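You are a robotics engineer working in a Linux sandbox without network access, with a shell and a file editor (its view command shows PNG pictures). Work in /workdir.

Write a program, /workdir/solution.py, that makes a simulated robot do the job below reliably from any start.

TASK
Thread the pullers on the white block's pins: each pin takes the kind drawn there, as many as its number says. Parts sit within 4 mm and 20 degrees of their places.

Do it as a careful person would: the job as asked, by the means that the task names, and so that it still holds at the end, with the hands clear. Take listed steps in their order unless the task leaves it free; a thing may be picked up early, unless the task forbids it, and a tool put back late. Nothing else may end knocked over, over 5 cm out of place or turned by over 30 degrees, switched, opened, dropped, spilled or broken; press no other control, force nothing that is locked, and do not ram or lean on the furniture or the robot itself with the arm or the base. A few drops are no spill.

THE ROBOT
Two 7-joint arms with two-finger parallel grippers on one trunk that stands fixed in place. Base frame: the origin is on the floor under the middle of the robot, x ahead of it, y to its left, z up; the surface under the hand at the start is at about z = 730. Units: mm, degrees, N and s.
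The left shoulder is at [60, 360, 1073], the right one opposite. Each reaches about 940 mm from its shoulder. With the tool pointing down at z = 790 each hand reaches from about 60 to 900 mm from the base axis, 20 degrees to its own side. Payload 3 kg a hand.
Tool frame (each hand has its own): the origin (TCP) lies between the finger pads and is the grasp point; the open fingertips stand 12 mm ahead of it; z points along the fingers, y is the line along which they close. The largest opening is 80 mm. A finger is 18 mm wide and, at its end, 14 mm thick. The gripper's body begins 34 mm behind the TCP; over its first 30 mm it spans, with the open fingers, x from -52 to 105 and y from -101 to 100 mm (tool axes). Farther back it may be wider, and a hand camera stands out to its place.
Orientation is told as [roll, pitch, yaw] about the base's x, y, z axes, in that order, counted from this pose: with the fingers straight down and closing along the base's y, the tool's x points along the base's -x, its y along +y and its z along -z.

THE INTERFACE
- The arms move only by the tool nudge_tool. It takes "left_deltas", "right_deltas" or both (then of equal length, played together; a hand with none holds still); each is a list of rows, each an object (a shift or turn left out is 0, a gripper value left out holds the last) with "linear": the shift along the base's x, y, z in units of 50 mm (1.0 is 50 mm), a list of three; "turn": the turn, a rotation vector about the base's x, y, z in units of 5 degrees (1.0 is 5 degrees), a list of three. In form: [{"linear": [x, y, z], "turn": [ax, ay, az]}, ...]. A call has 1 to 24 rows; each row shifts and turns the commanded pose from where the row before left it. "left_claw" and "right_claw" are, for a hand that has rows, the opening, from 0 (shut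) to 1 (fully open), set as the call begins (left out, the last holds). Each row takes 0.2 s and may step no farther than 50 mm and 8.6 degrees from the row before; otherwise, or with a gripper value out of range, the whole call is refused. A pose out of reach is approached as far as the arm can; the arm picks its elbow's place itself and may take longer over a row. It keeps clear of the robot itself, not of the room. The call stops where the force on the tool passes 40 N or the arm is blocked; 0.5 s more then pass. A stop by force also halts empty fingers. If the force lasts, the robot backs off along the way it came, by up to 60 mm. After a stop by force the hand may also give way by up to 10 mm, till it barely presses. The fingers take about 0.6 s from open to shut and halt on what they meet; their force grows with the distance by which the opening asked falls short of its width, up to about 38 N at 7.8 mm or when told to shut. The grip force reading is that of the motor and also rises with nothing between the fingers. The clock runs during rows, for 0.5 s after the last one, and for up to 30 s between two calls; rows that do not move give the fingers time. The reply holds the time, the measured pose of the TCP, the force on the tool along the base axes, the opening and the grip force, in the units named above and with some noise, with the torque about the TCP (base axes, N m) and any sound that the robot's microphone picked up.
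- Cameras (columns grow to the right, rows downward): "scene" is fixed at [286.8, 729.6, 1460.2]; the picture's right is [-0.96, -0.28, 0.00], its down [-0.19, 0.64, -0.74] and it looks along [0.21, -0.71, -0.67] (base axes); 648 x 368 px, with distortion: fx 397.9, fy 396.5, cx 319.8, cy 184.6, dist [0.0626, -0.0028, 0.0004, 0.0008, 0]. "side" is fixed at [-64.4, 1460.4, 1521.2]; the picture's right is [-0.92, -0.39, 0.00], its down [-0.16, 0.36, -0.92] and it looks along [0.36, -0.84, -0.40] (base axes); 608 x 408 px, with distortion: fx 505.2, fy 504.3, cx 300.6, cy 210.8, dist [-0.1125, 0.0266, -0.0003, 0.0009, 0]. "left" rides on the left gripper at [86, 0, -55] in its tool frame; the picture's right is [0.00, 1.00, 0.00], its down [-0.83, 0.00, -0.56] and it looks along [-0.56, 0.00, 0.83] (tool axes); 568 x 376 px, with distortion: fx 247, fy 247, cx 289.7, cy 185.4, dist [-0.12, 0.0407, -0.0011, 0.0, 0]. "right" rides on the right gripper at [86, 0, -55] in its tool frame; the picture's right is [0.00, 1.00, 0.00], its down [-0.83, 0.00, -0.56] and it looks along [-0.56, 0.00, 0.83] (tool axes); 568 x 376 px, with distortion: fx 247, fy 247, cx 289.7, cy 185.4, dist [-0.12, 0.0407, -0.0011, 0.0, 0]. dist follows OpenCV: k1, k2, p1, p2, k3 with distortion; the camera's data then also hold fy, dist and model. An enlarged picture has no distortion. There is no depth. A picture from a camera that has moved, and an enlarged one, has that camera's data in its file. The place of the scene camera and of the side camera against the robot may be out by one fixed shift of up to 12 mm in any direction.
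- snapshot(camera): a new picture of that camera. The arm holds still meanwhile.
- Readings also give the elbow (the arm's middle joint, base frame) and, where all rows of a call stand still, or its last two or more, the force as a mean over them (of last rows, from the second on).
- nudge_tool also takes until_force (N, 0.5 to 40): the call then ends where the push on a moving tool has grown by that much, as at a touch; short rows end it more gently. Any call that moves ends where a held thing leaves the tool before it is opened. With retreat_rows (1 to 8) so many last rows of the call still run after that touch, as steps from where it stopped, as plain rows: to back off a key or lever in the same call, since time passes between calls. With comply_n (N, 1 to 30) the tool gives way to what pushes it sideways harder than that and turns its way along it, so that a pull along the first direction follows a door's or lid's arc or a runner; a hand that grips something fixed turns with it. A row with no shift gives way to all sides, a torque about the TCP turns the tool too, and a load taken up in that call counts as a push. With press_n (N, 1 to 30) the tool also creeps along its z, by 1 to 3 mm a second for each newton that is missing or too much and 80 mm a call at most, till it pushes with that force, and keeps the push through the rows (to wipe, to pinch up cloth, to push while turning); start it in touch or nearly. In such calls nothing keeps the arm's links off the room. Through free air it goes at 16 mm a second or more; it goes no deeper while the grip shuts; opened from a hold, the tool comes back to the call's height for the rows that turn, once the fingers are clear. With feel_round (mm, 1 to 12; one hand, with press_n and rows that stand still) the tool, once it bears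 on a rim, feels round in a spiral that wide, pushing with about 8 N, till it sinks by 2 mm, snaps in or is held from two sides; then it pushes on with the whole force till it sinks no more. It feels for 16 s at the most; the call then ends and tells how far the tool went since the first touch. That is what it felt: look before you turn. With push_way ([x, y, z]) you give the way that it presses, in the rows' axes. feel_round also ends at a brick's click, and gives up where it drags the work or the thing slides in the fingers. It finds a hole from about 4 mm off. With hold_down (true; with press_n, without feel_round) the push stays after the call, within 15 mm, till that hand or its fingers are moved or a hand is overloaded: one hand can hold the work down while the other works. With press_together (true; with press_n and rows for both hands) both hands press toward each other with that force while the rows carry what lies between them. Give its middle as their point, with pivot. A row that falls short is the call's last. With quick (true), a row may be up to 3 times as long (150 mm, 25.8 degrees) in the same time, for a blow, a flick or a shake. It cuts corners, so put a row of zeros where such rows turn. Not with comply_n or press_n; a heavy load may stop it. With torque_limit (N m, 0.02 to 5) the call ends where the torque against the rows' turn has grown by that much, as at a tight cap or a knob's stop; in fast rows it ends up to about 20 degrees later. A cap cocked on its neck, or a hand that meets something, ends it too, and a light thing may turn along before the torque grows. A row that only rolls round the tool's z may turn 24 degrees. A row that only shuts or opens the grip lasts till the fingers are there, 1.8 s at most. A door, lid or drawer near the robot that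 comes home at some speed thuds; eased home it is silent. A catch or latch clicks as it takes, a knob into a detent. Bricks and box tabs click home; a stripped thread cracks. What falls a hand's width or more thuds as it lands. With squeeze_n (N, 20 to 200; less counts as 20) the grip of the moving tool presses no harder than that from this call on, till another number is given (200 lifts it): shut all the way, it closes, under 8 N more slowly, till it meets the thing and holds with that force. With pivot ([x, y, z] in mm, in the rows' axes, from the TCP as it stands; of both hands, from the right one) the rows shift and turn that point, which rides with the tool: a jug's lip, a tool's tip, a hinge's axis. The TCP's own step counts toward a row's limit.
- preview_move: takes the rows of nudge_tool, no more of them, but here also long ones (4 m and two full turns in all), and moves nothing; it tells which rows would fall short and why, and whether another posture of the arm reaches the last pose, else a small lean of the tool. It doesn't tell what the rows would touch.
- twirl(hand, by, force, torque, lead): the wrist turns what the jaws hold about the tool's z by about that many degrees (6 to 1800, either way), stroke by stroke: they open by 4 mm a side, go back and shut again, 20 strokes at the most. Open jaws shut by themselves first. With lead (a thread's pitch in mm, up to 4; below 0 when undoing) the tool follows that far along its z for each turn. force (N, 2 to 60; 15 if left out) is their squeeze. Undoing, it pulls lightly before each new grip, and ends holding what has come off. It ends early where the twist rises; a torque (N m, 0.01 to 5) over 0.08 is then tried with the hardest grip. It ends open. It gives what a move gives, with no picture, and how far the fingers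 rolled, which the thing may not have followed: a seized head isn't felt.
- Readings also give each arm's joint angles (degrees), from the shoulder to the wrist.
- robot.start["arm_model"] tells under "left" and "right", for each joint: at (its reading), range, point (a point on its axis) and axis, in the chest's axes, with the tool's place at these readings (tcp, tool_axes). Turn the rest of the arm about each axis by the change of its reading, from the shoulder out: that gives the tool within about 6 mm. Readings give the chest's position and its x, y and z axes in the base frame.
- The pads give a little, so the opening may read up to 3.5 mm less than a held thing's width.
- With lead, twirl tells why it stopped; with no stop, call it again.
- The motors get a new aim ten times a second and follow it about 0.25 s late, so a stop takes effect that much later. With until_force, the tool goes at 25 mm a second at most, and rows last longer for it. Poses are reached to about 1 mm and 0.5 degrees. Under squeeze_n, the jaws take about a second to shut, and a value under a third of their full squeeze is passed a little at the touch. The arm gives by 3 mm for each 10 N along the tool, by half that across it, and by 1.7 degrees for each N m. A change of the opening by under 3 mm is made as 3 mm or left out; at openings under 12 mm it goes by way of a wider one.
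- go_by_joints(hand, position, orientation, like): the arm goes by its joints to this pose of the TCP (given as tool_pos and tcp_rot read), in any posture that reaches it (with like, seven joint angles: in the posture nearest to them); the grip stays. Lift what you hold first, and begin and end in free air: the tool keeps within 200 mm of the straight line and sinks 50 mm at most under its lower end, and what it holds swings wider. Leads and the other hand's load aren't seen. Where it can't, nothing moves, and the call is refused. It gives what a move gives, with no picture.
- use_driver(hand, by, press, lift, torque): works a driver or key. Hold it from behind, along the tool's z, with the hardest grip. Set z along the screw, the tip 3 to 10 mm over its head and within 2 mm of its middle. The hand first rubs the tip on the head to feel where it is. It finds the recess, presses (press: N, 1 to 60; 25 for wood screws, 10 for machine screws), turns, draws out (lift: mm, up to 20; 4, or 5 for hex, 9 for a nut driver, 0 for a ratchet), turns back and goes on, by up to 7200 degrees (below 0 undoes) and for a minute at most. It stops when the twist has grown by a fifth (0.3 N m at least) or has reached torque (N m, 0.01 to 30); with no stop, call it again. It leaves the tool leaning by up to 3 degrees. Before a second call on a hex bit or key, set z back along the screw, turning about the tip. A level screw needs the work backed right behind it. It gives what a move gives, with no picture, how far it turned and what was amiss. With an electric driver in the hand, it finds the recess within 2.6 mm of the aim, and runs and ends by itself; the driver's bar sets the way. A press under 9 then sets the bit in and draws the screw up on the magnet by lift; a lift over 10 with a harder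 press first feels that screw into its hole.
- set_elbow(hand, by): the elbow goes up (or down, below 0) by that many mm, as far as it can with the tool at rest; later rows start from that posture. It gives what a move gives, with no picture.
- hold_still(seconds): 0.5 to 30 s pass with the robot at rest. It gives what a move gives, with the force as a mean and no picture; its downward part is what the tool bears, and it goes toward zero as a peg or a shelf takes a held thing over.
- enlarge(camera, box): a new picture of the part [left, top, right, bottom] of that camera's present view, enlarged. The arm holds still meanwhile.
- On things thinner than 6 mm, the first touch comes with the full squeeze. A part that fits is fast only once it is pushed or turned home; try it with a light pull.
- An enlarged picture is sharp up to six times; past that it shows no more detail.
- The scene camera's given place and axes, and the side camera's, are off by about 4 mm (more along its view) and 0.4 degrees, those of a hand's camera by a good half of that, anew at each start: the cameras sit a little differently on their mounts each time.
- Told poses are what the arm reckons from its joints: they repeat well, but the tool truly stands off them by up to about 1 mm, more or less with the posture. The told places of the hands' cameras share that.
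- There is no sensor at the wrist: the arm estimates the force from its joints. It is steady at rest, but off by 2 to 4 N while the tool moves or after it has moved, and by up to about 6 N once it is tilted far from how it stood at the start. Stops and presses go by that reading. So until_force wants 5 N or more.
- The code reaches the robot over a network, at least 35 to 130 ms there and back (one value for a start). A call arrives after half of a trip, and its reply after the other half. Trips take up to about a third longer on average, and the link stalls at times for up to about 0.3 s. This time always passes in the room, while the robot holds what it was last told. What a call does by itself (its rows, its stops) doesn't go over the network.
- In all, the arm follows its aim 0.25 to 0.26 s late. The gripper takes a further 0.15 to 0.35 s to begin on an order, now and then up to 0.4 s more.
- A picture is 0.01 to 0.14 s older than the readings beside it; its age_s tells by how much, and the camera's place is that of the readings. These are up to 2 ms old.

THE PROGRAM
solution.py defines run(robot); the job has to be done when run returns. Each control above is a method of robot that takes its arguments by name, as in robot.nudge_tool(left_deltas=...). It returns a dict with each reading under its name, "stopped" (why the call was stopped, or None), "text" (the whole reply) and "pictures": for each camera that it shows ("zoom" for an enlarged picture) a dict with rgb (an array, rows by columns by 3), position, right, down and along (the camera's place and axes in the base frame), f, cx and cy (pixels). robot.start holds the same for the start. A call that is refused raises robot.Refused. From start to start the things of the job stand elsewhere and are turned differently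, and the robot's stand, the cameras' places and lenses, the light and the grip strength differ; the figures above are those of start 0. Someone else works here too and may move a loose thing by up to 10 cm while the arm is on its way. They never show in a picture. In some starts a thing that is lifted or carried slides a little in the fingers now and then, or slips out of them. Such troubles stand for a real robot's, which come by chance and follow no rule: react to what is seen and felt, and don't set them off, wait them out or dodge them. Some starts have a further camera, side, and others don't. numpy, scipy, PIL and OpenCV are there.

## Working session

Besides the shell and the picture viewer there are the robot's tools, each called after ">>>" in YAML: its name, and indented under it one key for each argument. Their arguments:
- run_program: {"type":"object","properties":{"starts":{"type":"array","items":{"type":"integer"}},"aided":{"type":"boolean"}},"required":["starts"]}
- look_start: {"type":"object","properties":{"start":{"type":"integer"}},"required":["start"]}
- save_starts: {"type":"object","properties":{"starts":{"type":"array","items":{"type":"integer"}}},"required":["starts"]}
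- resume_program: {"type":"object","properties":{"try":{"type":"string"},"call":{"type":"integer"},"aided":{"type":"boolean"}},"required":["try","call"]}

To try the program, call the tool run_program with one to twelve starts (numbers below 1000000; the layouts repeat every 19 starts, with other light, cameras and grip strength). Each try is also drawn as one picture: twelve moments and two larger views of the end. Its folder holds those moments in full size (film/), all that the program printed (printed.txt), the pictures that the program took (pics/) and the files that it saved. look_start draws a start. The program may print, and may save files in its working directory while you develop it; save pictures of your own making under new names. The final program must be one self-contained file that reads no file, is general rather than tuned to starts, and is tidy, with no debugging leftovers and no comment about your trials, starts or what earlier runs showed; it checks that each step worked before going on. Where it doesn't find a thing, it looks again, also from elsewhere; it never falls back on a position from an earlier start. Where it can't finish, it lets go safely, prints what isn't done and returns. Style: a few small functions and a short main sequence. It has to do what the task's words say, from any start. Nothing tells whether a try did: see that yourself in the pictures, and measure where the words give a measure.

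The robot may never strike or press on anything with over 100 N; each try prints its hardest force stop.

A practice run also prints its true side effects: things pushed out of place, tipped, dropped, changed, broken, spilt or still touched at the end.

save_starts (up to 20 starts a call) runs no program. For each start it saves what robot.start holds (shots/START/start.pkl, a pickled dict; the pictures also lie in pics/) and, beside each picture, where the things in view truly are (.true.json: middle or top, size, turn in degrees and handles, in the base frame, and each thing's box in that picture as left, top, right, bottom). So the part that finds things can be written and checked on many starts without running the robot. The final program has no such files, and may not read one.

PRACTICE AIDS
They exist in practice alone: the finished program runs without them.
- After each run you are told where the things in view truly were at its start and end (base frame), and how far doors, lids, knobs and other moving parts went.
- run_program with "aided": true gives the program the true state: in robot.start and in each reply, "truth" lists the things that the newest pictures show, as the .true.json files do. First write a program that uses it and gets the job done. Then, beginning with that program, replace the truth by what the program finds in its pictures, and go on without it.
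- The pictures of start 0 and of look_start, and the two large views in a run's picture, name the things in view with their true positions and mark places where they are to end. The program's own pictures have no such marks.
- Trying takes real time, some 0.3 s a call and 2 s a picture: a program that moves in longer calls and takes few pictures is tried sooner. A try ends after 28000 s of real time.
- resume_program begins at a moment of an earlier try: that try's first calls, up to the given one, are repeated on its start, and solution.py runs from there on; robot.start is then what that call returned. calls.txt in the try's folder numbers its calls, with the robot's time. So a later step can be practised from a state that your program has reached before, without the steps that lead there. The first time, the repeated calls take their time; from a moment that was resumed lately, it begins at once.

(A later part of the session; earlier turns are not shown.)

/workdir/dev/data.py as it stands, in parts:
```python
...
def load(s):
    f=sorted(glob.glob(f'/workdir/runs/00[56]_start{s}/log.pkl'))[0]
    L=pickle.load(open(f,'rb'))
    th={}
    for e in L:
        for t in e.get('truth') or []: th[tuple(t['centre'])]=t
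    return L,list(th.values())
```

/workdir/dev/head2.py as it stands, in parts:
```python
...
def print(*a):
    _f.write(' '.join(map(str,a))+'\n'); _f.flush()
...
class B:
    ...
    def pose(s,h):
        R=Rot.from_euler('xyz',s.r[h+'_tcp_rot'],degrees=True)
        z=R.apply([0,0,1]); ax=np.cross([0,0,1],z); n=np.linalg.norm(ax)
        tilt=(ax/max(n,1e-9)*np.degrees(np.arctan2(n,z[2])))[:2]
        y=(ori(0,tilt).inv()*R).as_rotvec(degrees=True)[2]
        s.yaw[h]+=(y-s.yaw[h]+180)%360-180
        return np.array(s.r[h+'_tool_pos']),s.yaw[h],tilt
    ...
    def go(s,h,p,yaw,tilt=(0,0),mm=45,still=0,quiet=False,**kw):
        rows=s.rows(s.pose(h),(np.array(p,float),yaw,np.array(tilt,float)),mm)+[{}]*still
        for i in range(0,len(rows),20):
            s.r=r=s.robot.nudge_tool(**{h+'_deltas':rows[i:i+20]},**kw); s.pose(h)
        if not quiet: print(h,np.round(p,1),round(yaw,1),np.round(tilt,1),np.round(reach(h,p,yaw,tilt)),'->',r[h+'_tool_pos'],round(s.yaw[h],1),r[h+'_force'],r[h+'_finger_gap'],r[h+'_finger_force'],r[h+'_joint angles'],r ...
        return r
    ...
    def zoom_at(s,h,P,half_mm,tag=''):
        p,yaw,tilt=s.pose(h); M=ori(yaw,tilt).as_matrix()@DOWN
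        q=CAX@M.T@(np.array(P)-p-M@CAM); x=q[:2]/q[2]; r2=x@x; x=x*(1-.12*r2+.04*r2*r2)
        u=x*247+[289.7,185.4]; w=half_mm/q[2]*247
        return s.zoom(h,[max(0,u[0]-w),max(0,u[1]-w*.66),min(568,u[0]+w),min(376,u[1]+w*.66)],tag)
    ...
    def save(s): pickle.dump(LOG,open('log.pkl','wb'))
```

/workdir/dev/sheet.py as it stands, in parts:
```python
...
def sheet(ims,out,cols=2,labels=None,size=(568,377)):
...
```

View /workdir/v/a.png

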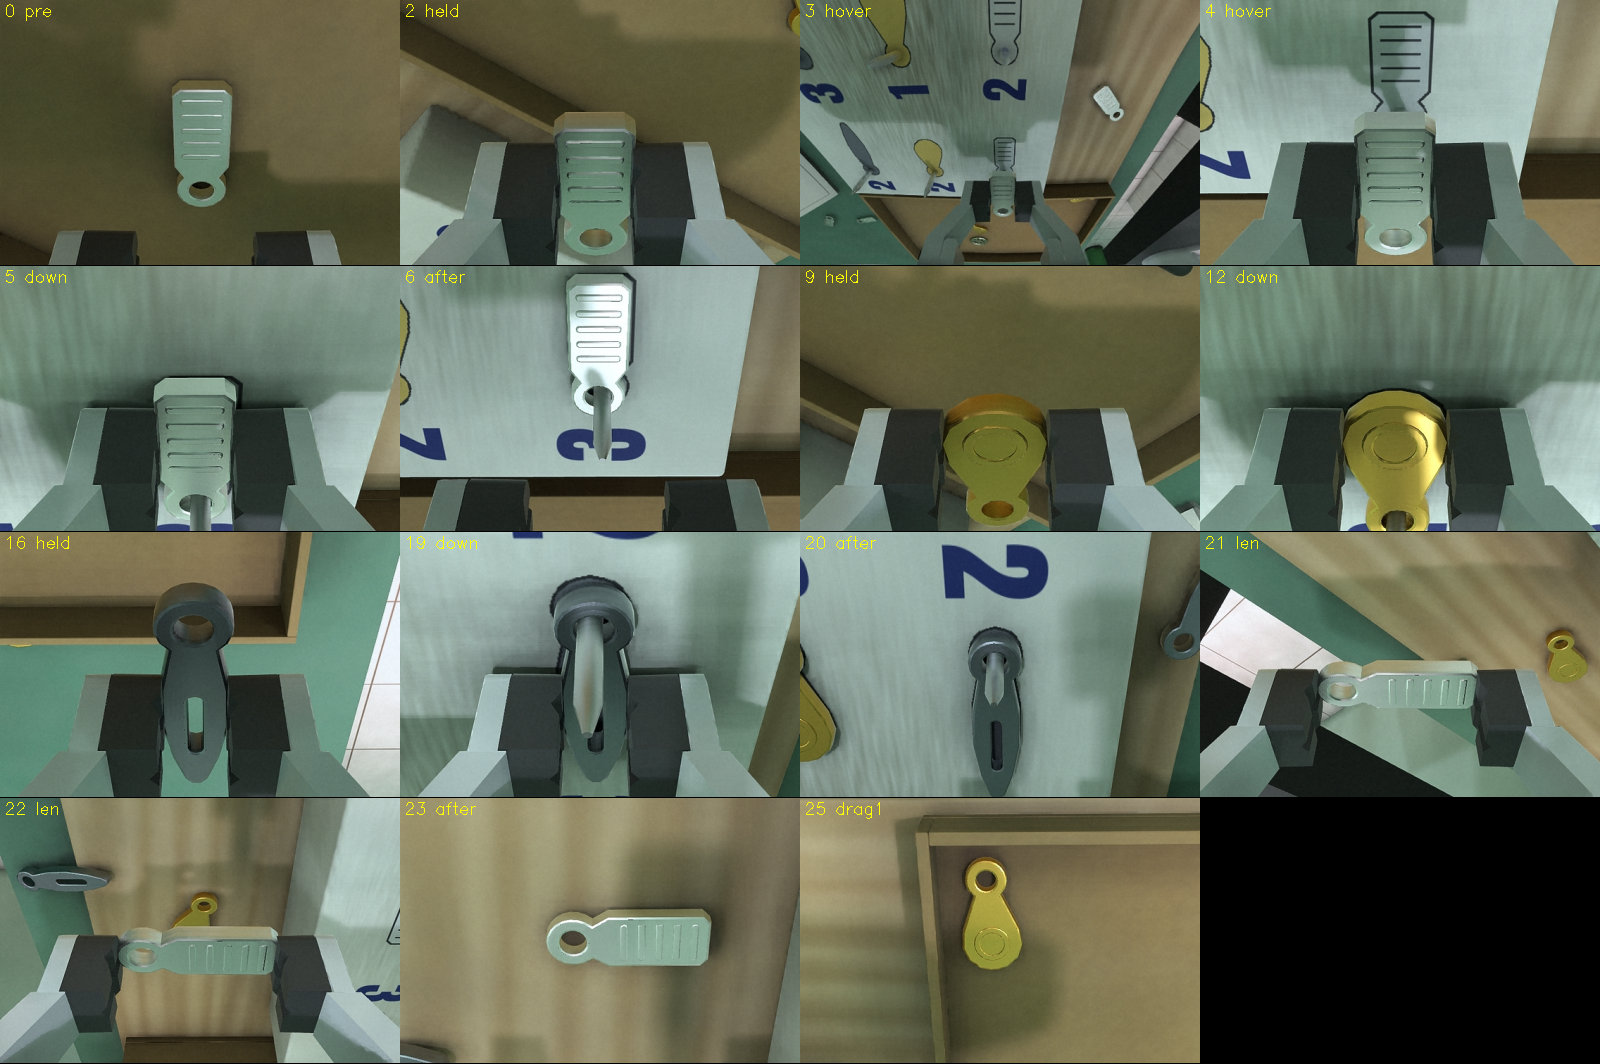

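```bash
cd /workdir; ls; ls dev v runs; cat dev/geo.py dev/head2.py dev/data.py dev/sheet.py
```

```text
dev
pics
runs
shots
solution.py
start0
v
dev:
data.py
geo.py
head.py
head2.py
sheet.py

runs:
002_start0
003_start1
004_start9
005_start0
005_start1
005_start2
005_start3
005_start4
005_start5
005_start6
005_start7
005_start8
005_start9
006_start10
006_start11
006_start12
006_start13
006_start14
006_start15
006_start16
006_start17
006_start18
007_start1

v:
a.png
b.png
m0.png
m1.png
m2.png
scenes0.png
scenes12.png
scenes18.png
scenes6.png
import numpy as np, cv2, pickle
def axes(p): return np.array([p['right'],p['down'],p['along']],float)
def project(p,P):
    q=(np.asarray(P,float)-p['position'])@axes(p).T
    x=q[...,0]/q[...,2]; y=q[...,1]/q[...,2]
    if 'dist' in p:
        k1,k2,p1,p2,k3=p['dist']; r2=x*x+y*y; g=1+k1*r2+k2*r2*r2+k3*r2**3
        x,y=x*g+2*p1*x*y+p2*(r2+2*x*x), y*g+p1*(r2+2*y*y)+2*p2*x*y
    return np.stack([p['f']*x+p['cx'],p.get('fy',p['f'])*y+p['cy']],-1)
def ray(p,uv):
    uv=np.asarray(uv,float).reshape(-1,1,2)
    K=np.array([[p['f'],0,p['cx']],[0,p.get('fy',p['f']),p['cy']],[0,0,1]])
    x=cv2.undistortPointsIter(uv,K,np.array(p.get('dist',[0]*5),float),None,None,(3,30,1e-9))[:,0]
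    return np.c_[x,np.ones(len(x))]@axes(p)
def onplane(p,uv,z):
    d=ray(p,uv); return p['position']+d*((z-p['position'][2])/d[:,2])[:,None]
def rectify(p,c,yaw,w,h,res):
    a=np.radians(yaw); ex=np.array([np.cos(a),np.sin(a),0]); ey=np.array([-np.sin(a),np.cos(a),0])
    u=(np.arange(int(w*res))-w*res/2)/res; v=-(np.arange(int(h*res))-h*res/2)/res
    P=np.array(c)+u[None,:,None]*ex+v[:,None,None]*ey
    m=project(p,P).astype(np.float32)
    q=(P-p['position'])@axes(p).T
    m[(q[...,2]<1)|(np.hypot(q[...,0],q[...,1])>1.9*q[...,2])]=-10
    return cv2.remap(p['rgb'],m[...,0],m[...,1],cv2.INTER_CUBIC)
def grid(im,w,h,res,step=5):
    im=im.copy()
    for x in np.arange(-(w//2//step)*step,w/2,step):
        X=int(round((x+w/2)*res)); im[::4,X]=(255,0,0); cv2.putText(im,str(int(x)),(X+2,12),0,.4,(255,255,0),1)
    for y in np.arange(-(h//2//step)*step,h/2,step):
        Y=int(round((h/2-y)*res)); 
        if Y<im.shape[0]: im[Y,::4]=(255,0,0); cv2.putText(im,str(int(y)),(2,Y-2),0,.4,(255,255,0),1)
    return im
def tri(obs):
    A=np.zeros((3,3));b=np.zeros(3)
    for p,uv in obs:
        d=ray(p,uv)[0]; d/=np.linalg.norm(d); M=np.eye(3)-np.outer(d,d); A+=M;b+=M@p['position']
    return np.linalg.solve(A,b)
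import numpy as np, pickle, json, time, cv2
from scipy.spatial.transform import Rotation as Rot
LOG=[]
_f=open('out.txt','w')
def print(*a):
    _f.write(' '.join(map(str,a))+'\n'); _f.flush()
DOWN=np.diag([-1.,1,-1])
SH={'left':np.array([60,360,1073.]),'right':np.array([60,-360,1073.])}
SG={'left':1,'right':-1}
CAM=np.array([86,0,-55.]); CAX=np.array([[0,1,0],[-.827,0,-.562],[-.562,0,.827]])
def ori(yaw,tilt=(0,0)):
    return (Rot.from_rotvec([tilt[0],tilt[1],0],degrees=True)*Rot.from_euler('z',yaw,degrees=True))
def lean(yaw,pitch,roll=0):
    a=np.radians(yaw); return pitch*np.array([-np.sin(a),np.cos(a)])+roll*np.array([np.cos(a),np.sin(a)])
def reach(h,p,yaw,tilt):
    z=ori(yaw,tilt).apply([0,0,-1]); F=np.array(p)-207*z-SH[h]
    al=F@z; rad=np.linalg.norm(F-al*z)
    az=np.degrees(np.arctan2(F[1],F[0]))
    return np.hypot(al,rad-88), SG[h]*(yaw-az)
class B:
    def __init__(s,robot):
        s.robot=robot; s.r=robot.start; s.yaw={'left':0.,'right':0.}
    def pose(s,h):
        R=Rot.from_euler('xyz',s.r[h+'_tcp_rot'],degrees=True)
        z=R.apply([0,0,1]); ax=np.cross([0,0,1],z); n=np.linalg.norm(ax)
        tilt=(ax/max(n,1e-9)*np.degrees(np.arctan2(n,z[2])))[:2]
        y=(ori(0,tilt).inv()*R).as_rotvec(degrees=True)[2]
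        s.yaw[h]+=(y-s.yaw[h]+180)%360-180
        return np.array(s.r[h+'_tool_pos']),s.yaw[h],tilt
    def rows(s,a,b,mm=45,deg=8):
        n=int(max(1,np.ceil(np.linalg.norm(b[0]-a[0])/mm),np.ceil(np.hypot(b[1]-a[1],np.linalg.norm(b[2]-a[2]))/deg)))
        R=[ori(a[1]+(b[1]-a[1])*k/n,a[2]+(b[2]-a[2])*k/n) for k in range(n+1)]
        return [{'linear':((b[0]-a[0])/n/50).tolist(),'turn':((R[k+1]*R[k].inv()).as_rotvec(degrees=True)/5).tolist()} for k in range(n)]
    def go(s,h,p,yaw,tilt=(0,0),mm=45,still=0,quiet=False,**kw):
        rows=s.rows(s.pose(h),(np.array(p,float),yaw,np.array(tilt,float)),mm)+[{}]*still
        for i in range(0,len(rows),20):
            s.r=r=s.robot.nudge_tool(**{h+'_deltas':rows[i:i+20]},**kw); s.pose(h)
        if not quiet: print(h,np.round(p,1),round(yaw,1),np.round(tilt,1),np.round(reach(h,p,yaw,tilt)),'->',r[h+'_tool_pos'],round(s.yaw[h],1),r[h+'_force'],r[h+'_finger_gap'],r[h+'_finger_force'],r[h+'_joint angles'],r['stopped'],[l for l in r['text'].split('\n') if 'reach' in l or 'sound' in l or 'hear' in l])
        return r
    def log(s,a,cam,key,tag):
        p=a['pictures'][key]
        LOG.append(dict(tag=tag,cam=cam,pic=p,r={k:v for k,v in s.r.items() if k not in('pictures','truth')},truth=a.get('truth')))
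        return p
    def snap(s,cam,tag=''): return s.log(s.robot.snapshot(camera=cam),cam,cam,tag)
    def zoom(s,cam,box,tag=''): return s.log(s.robot.enlarge(camera=cam,box=[int(x) for x in box]),cam,'zoom',tag)
    def zoom_at(s,h,P,half_mm,tag=''):
        p,yaw,tilt=s.pose(h); M=ori(yaw,tilt).as_matrix()@DOWN
        q=CAX@M.T@(np.array(P)-p-M@CAM); x=q[:2]/q[2]; r2=x@x; x=x*(1-.12*r2+.04*r2*r2)
        u=x*247+[289.7,185.4]; w=half_mm/q[2]*247
        return s.zoom(h,[max(0,u[0]-w),max(0,u[1]-w*.66),min(568,u[0]+w),min(376,u[1]+w*.66)],tag)
    def over(s,h,C,pitch=15,yaws=(-180,-90,0,90,180)):
        best=None
        for yaw in yaws:
            t=lean(yaw,pitch); p=np.array(C)-ori(yaw,t).as_matrix()@DOWN@CAM
            d,q7=reach(h,p,yaw,t)
            c=abs(yaw-s.yaw[h])+20*(max(0,d-690)+max(0,280-d))+20*(max(0,q7-105)+max(0,-195-q7))
            if best is None or c<best[0]: best=(c,p,yaw,t)
        return s.go(h,*best[1:])
    def save(s): pickle.dump(LOG,open('log.pkl','wb'))
import pickle,glob,numpy as np
def load(s):
    f=sorted(glob.glob(f'/workdir/runs/00[56]_start{s}/log.pkl'))[0]
    L=pickle.load(open(f,'rb'))
    th={}
    for e in L:
        for t in e.get('truth') or []: th[tuple(t['centre'])]=t
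    return L,list(th.values())
import cv2,numpy as np,pickle,sys
def sheet(ims,out,cols=2,labels=None,size=(568,377)):
    cs=[]
    for i,im in enumerate(ims):
        c=np.zeros((size[1],size[0],3),np.uint8)
        if im.ndim==2: im=np.dstack([im]*3)
        s=min(size[0]/im.shape[1],size[1]/im.shape[0])
        if abs(s-1)>0.01: im=cv2.resize(im,None,fx=s,fy=s,interpolation=cv2.INTER_AREA if s<1 else cv2.INTER_CUBIC)
        im=im[:size[1],:size[0]]
        c[:im.shape[0],:im.shape[1]]=im[...,::-1]
        cv2.putText(c,str(labels[i] if labels else i),(4,16),0,0.55,(0,255,255),1)
        cs.append(c)
    while len(cs)%cols: cs.append(cs[0]*0)
    cv2.imwrite(out,np.vstack([np.hstack(cs[i:i+cols]) for i in range(0,len(cs),cols)]))
if __name__=='__main__':
    L=pickle.load(open(sys.argv[1]+'/log.pkl','rb'))
    idx=eval(sys.argv[2]) if len(sys.argv)>2 else range(len(L))
    idx=[i for i in idx if i<len(L)]
    sheet([L[i]['pic']['rgb'] for i in idx],'/workdir/v/a.png',int(sys.argv[3]) if len(sys.argv)>3 else 3,[f"{i} {L[i]['tag']}" for i in idx])
    print(len(L))
```

View /workdir/start0/pics/000_scene.png

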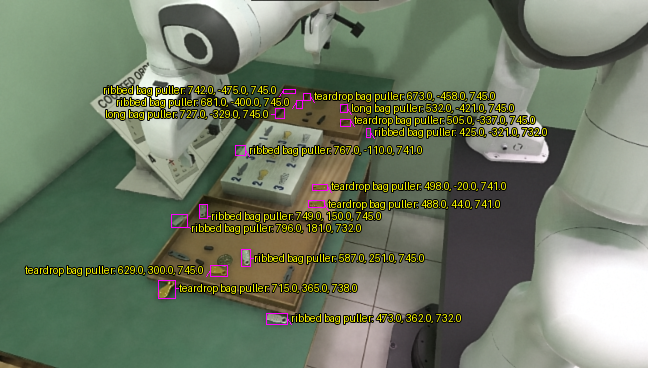

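```bash
cd /workdir; python3 dev/sheet.py runs/005_start0 "range(1,14)" 3 2>&1 | tail -3; python3 - <<'E'
import sys; sys.path.insert(0,'dev')
from data import *; from sheet import *
L,T=load(0)
for i,e in enumerate(L):
    if 'pic' in e: print(i,e['tag'],e['cam'],np.round(e['pic']['position']),round(e['pic']['f']))
ims=[e['pic']['rgb'] for e in L if e.get('tag')=='survey']
sheet(ims,'v/a.png',3)
E
```

```text
29Traceback (most recent call last):
  File "<stdin>", line 5, in <module>
KeyError: 'cam'
```

View /workdir/v/a.png

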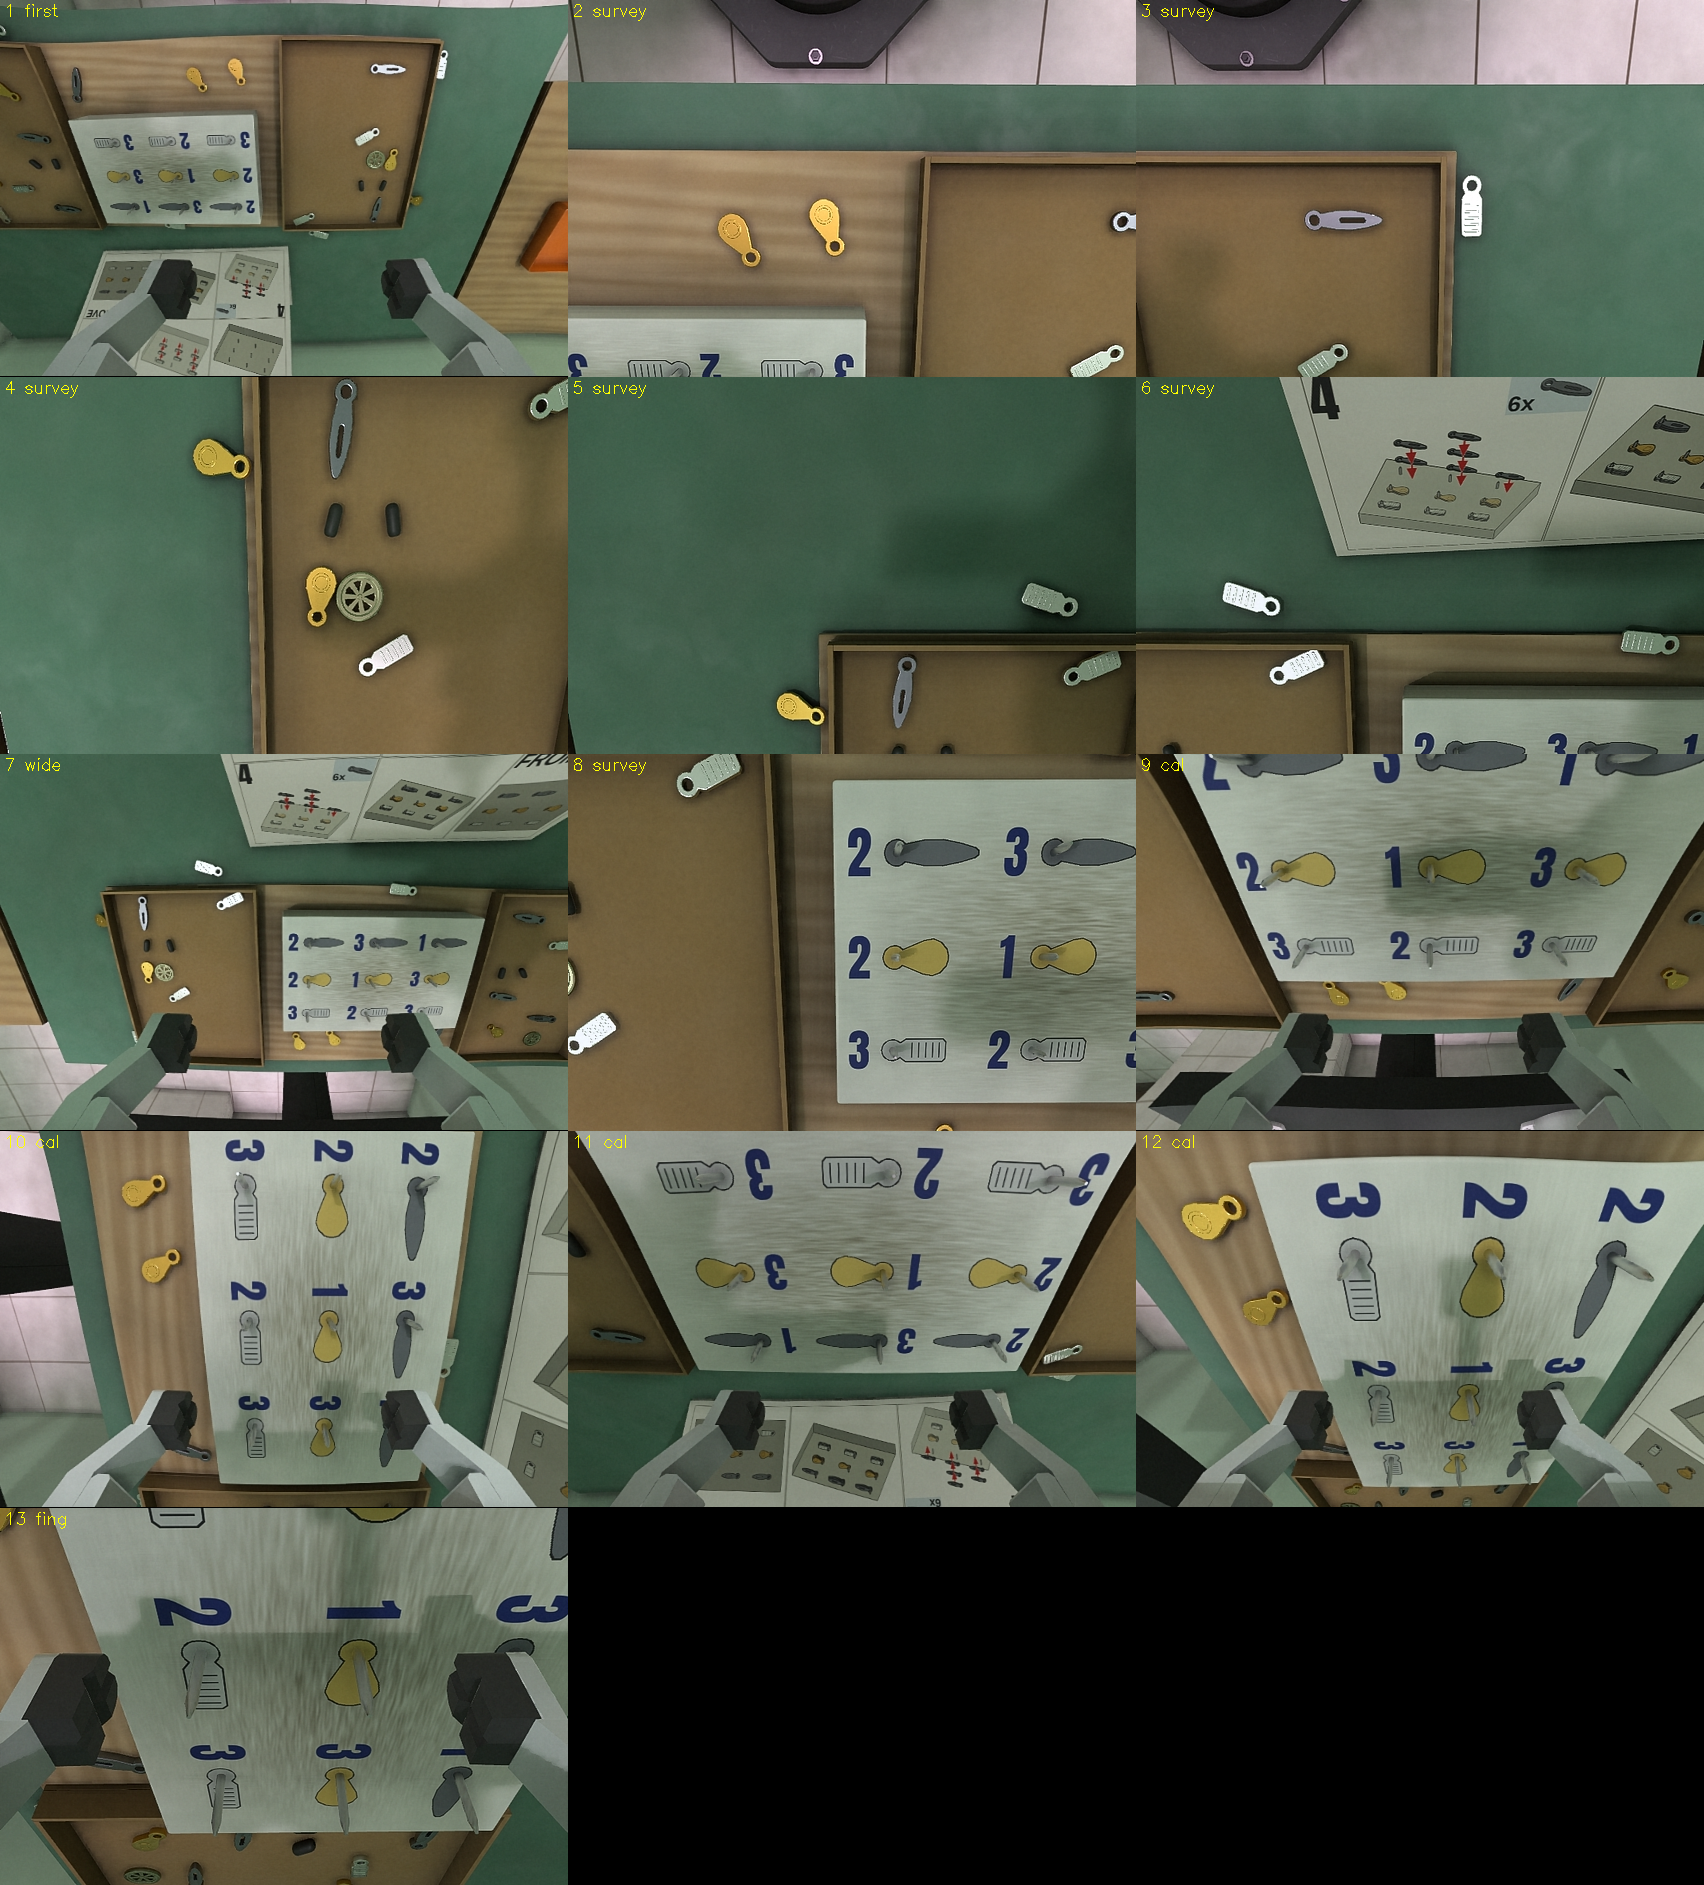

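```bash
cd /workdir; cat dev/head2.py > solution.py; cat >> solution.py <<'E'
def run(robot):
    b=B(robot); h='left'
    for t in robot.start['truth']: print(t)
    def drag(P,yaw,d,name,n=8):
        P=np.array(P,float)
        b.go(h,[P[0],P[1],830],yaw,left_claw=0)
        b.go(h,[P[0],P[1],800],yaw)
        b.zoom_at(h,P,60,name+' before')
        b.go(h,[P[0],P[1],P[2]+25],yaw)
        b.go(h,[P[0],P[1],P[2]],yaw,mm=1.5,until_force=6)
        p,_,_=b.pose(h)
        k=int(np.hypot(*d)/4)
        b.r=r=robot.nudge_tool(left_deltas=[{}]*3+[{'linear':[d[0]/k/50,d[1]/k/50,0]}]*k,press_n=n)
        print('DRAG',r['text'])
        b.zoom_at(h,P+[d[0],d[1],0],60,name+' end')
        p,_,_=b.pose(h)
        b.go(h,[p[0],p[1],810],yaw)
        b.zoom_at(h,P+[d[0],d[1],0],70,name+' after')
        b.go(h,[p[0],p[1],840],yaw)
    b.go(h,[600,300,900],0)
    drag([629,303,745],-90,[-50,0],'wheel')
    drag([715,365,738],-90,[0,45],'tilted')
    drag([473,362,732],-90,[0,45],'board')
    drag([745,153,745],-90,[-30,40],'corner')
    print(b.r['text'])
    b.go(h,[600,300,900],0)
    b.r=robot.set_elbow(hand=h,by=100); print(b.r['text'])
    b.r=robot.set_elbow(hand=h,by=-100); print(b.r['text'])
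    b.r=robot.go_by_joints(hand=h,position=[600,300,900],orientation=[0,0,0],like=[6.6, 7.3, 4.7, 112.7, -0.7, 60.0, 11.6]); print(b.r['text'])
    b.save()
E
```

```text
(no output)
```

>>> run_program:
  starts: [0]
  aided: true

```text
start 0: the program ran to its end; ended at 57 s after 45 calls; force stops 1, the hardest at 40 N; side effects: none; picture: runs/008_start0/film.png
truly, at the start (base frame, mm): ribbed bag puller middle [796.0, 181.0, 732.0], turned 72.0 degrees; ribbed bag puller middle [587.0, 251.0, 745.0], turned -58.0 degrees; ribbed bag puller middle [742.0, -475.0, 745.0], turned -176.0 degrees; ribbed bag puller middle [473.0, 362.0, 732.0], turned 2.0 degrees; ribbed bag puller middle [425.0, -321.0, 732.0], turned -80.0 degrees; ribbed bag puller middle [767.0, -110.0, 741.0], turned 85.0 degrees; ribbed bag puller middle [749.0, 150.0, 745.0], turned -66.0 degrees; ribbed bag puller middle [681.0, -400.0, 745.0], turned -88.0 degrees; teardrop bag puller middle [498.0, -20.0, 741.0], turned -149.0 degrees; teardrop bag puller middle [505.0, -337.0, 745.0], turned -125.0 degrees; teardrop bag puller middle [673.0, -458.0, 745.0], turned -77.0 degrees; teardrop bag puller middle [715.0, 365.0, 738.0], turned 73.0 degrees; teardrop bag puller middle [488.0, 44.0, 741.0], turned -161.0 degrees; teardrop bag puller middle [629.0, 300.0, 745.0], turned -6.0 degrees; long bag puller middle [727.0, -329.0, 745.0], turned 82.0 degrees; long bag puller middle [532.0, -421.0, 745.0], turned 84.0 degrees
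truly, at the end (base frame, mm): ribbed bag puller middle [796.0, 181.0, 732.0], turned 72.0 degrees; ribbed bag puller middle [587.0, 251.0, 745.0], turned -58.0 degrees; ribbed bag puller middle [742.0, -475.0, 745.0], turned -176.0 degrees; ribbed bag puller middle [474.0, 374.0, 732.0], turned 3.0 degrees; ribbed bag puller middle [425.0, -321.0, 732.0], turned -80.0 degrees; ribbed bag puller middle [767.0, -110.0, 741.0], turned 85.0 degrees; ribbed bag puller middle [725.0, 182.0, 745.0], turned -67.0 degrees; ribbed bag puller middle [681.0, -400.0, 745.0], turned -88.0 degrees; teardrop bag puller middle [498.0, -20.0, 741.0], turned -149.0 degrees; teardrop bag puller middle [505.0, -337.0, 745.0], turned -125.0 degrees; teardrop bag puller middle [673.0, -458.0, 745.0], turned -77.0 degrees; teardrop bag puller middle [717.0, 388.0, 732.0], turned 72.0 degrees; teardrop bag puller middle [488.0, 44.0, 741.0], turned -161.0 degrees; teardrop bag puller middle [593.0, 299.0, 745.0], turned -7.0 degrees; long bag puller middle [727.0, -329.0, 745.0], turned 82.0 degrees; long bag puller middle [532.0, -421.0, 745.0], turned 84.0 degrees
```

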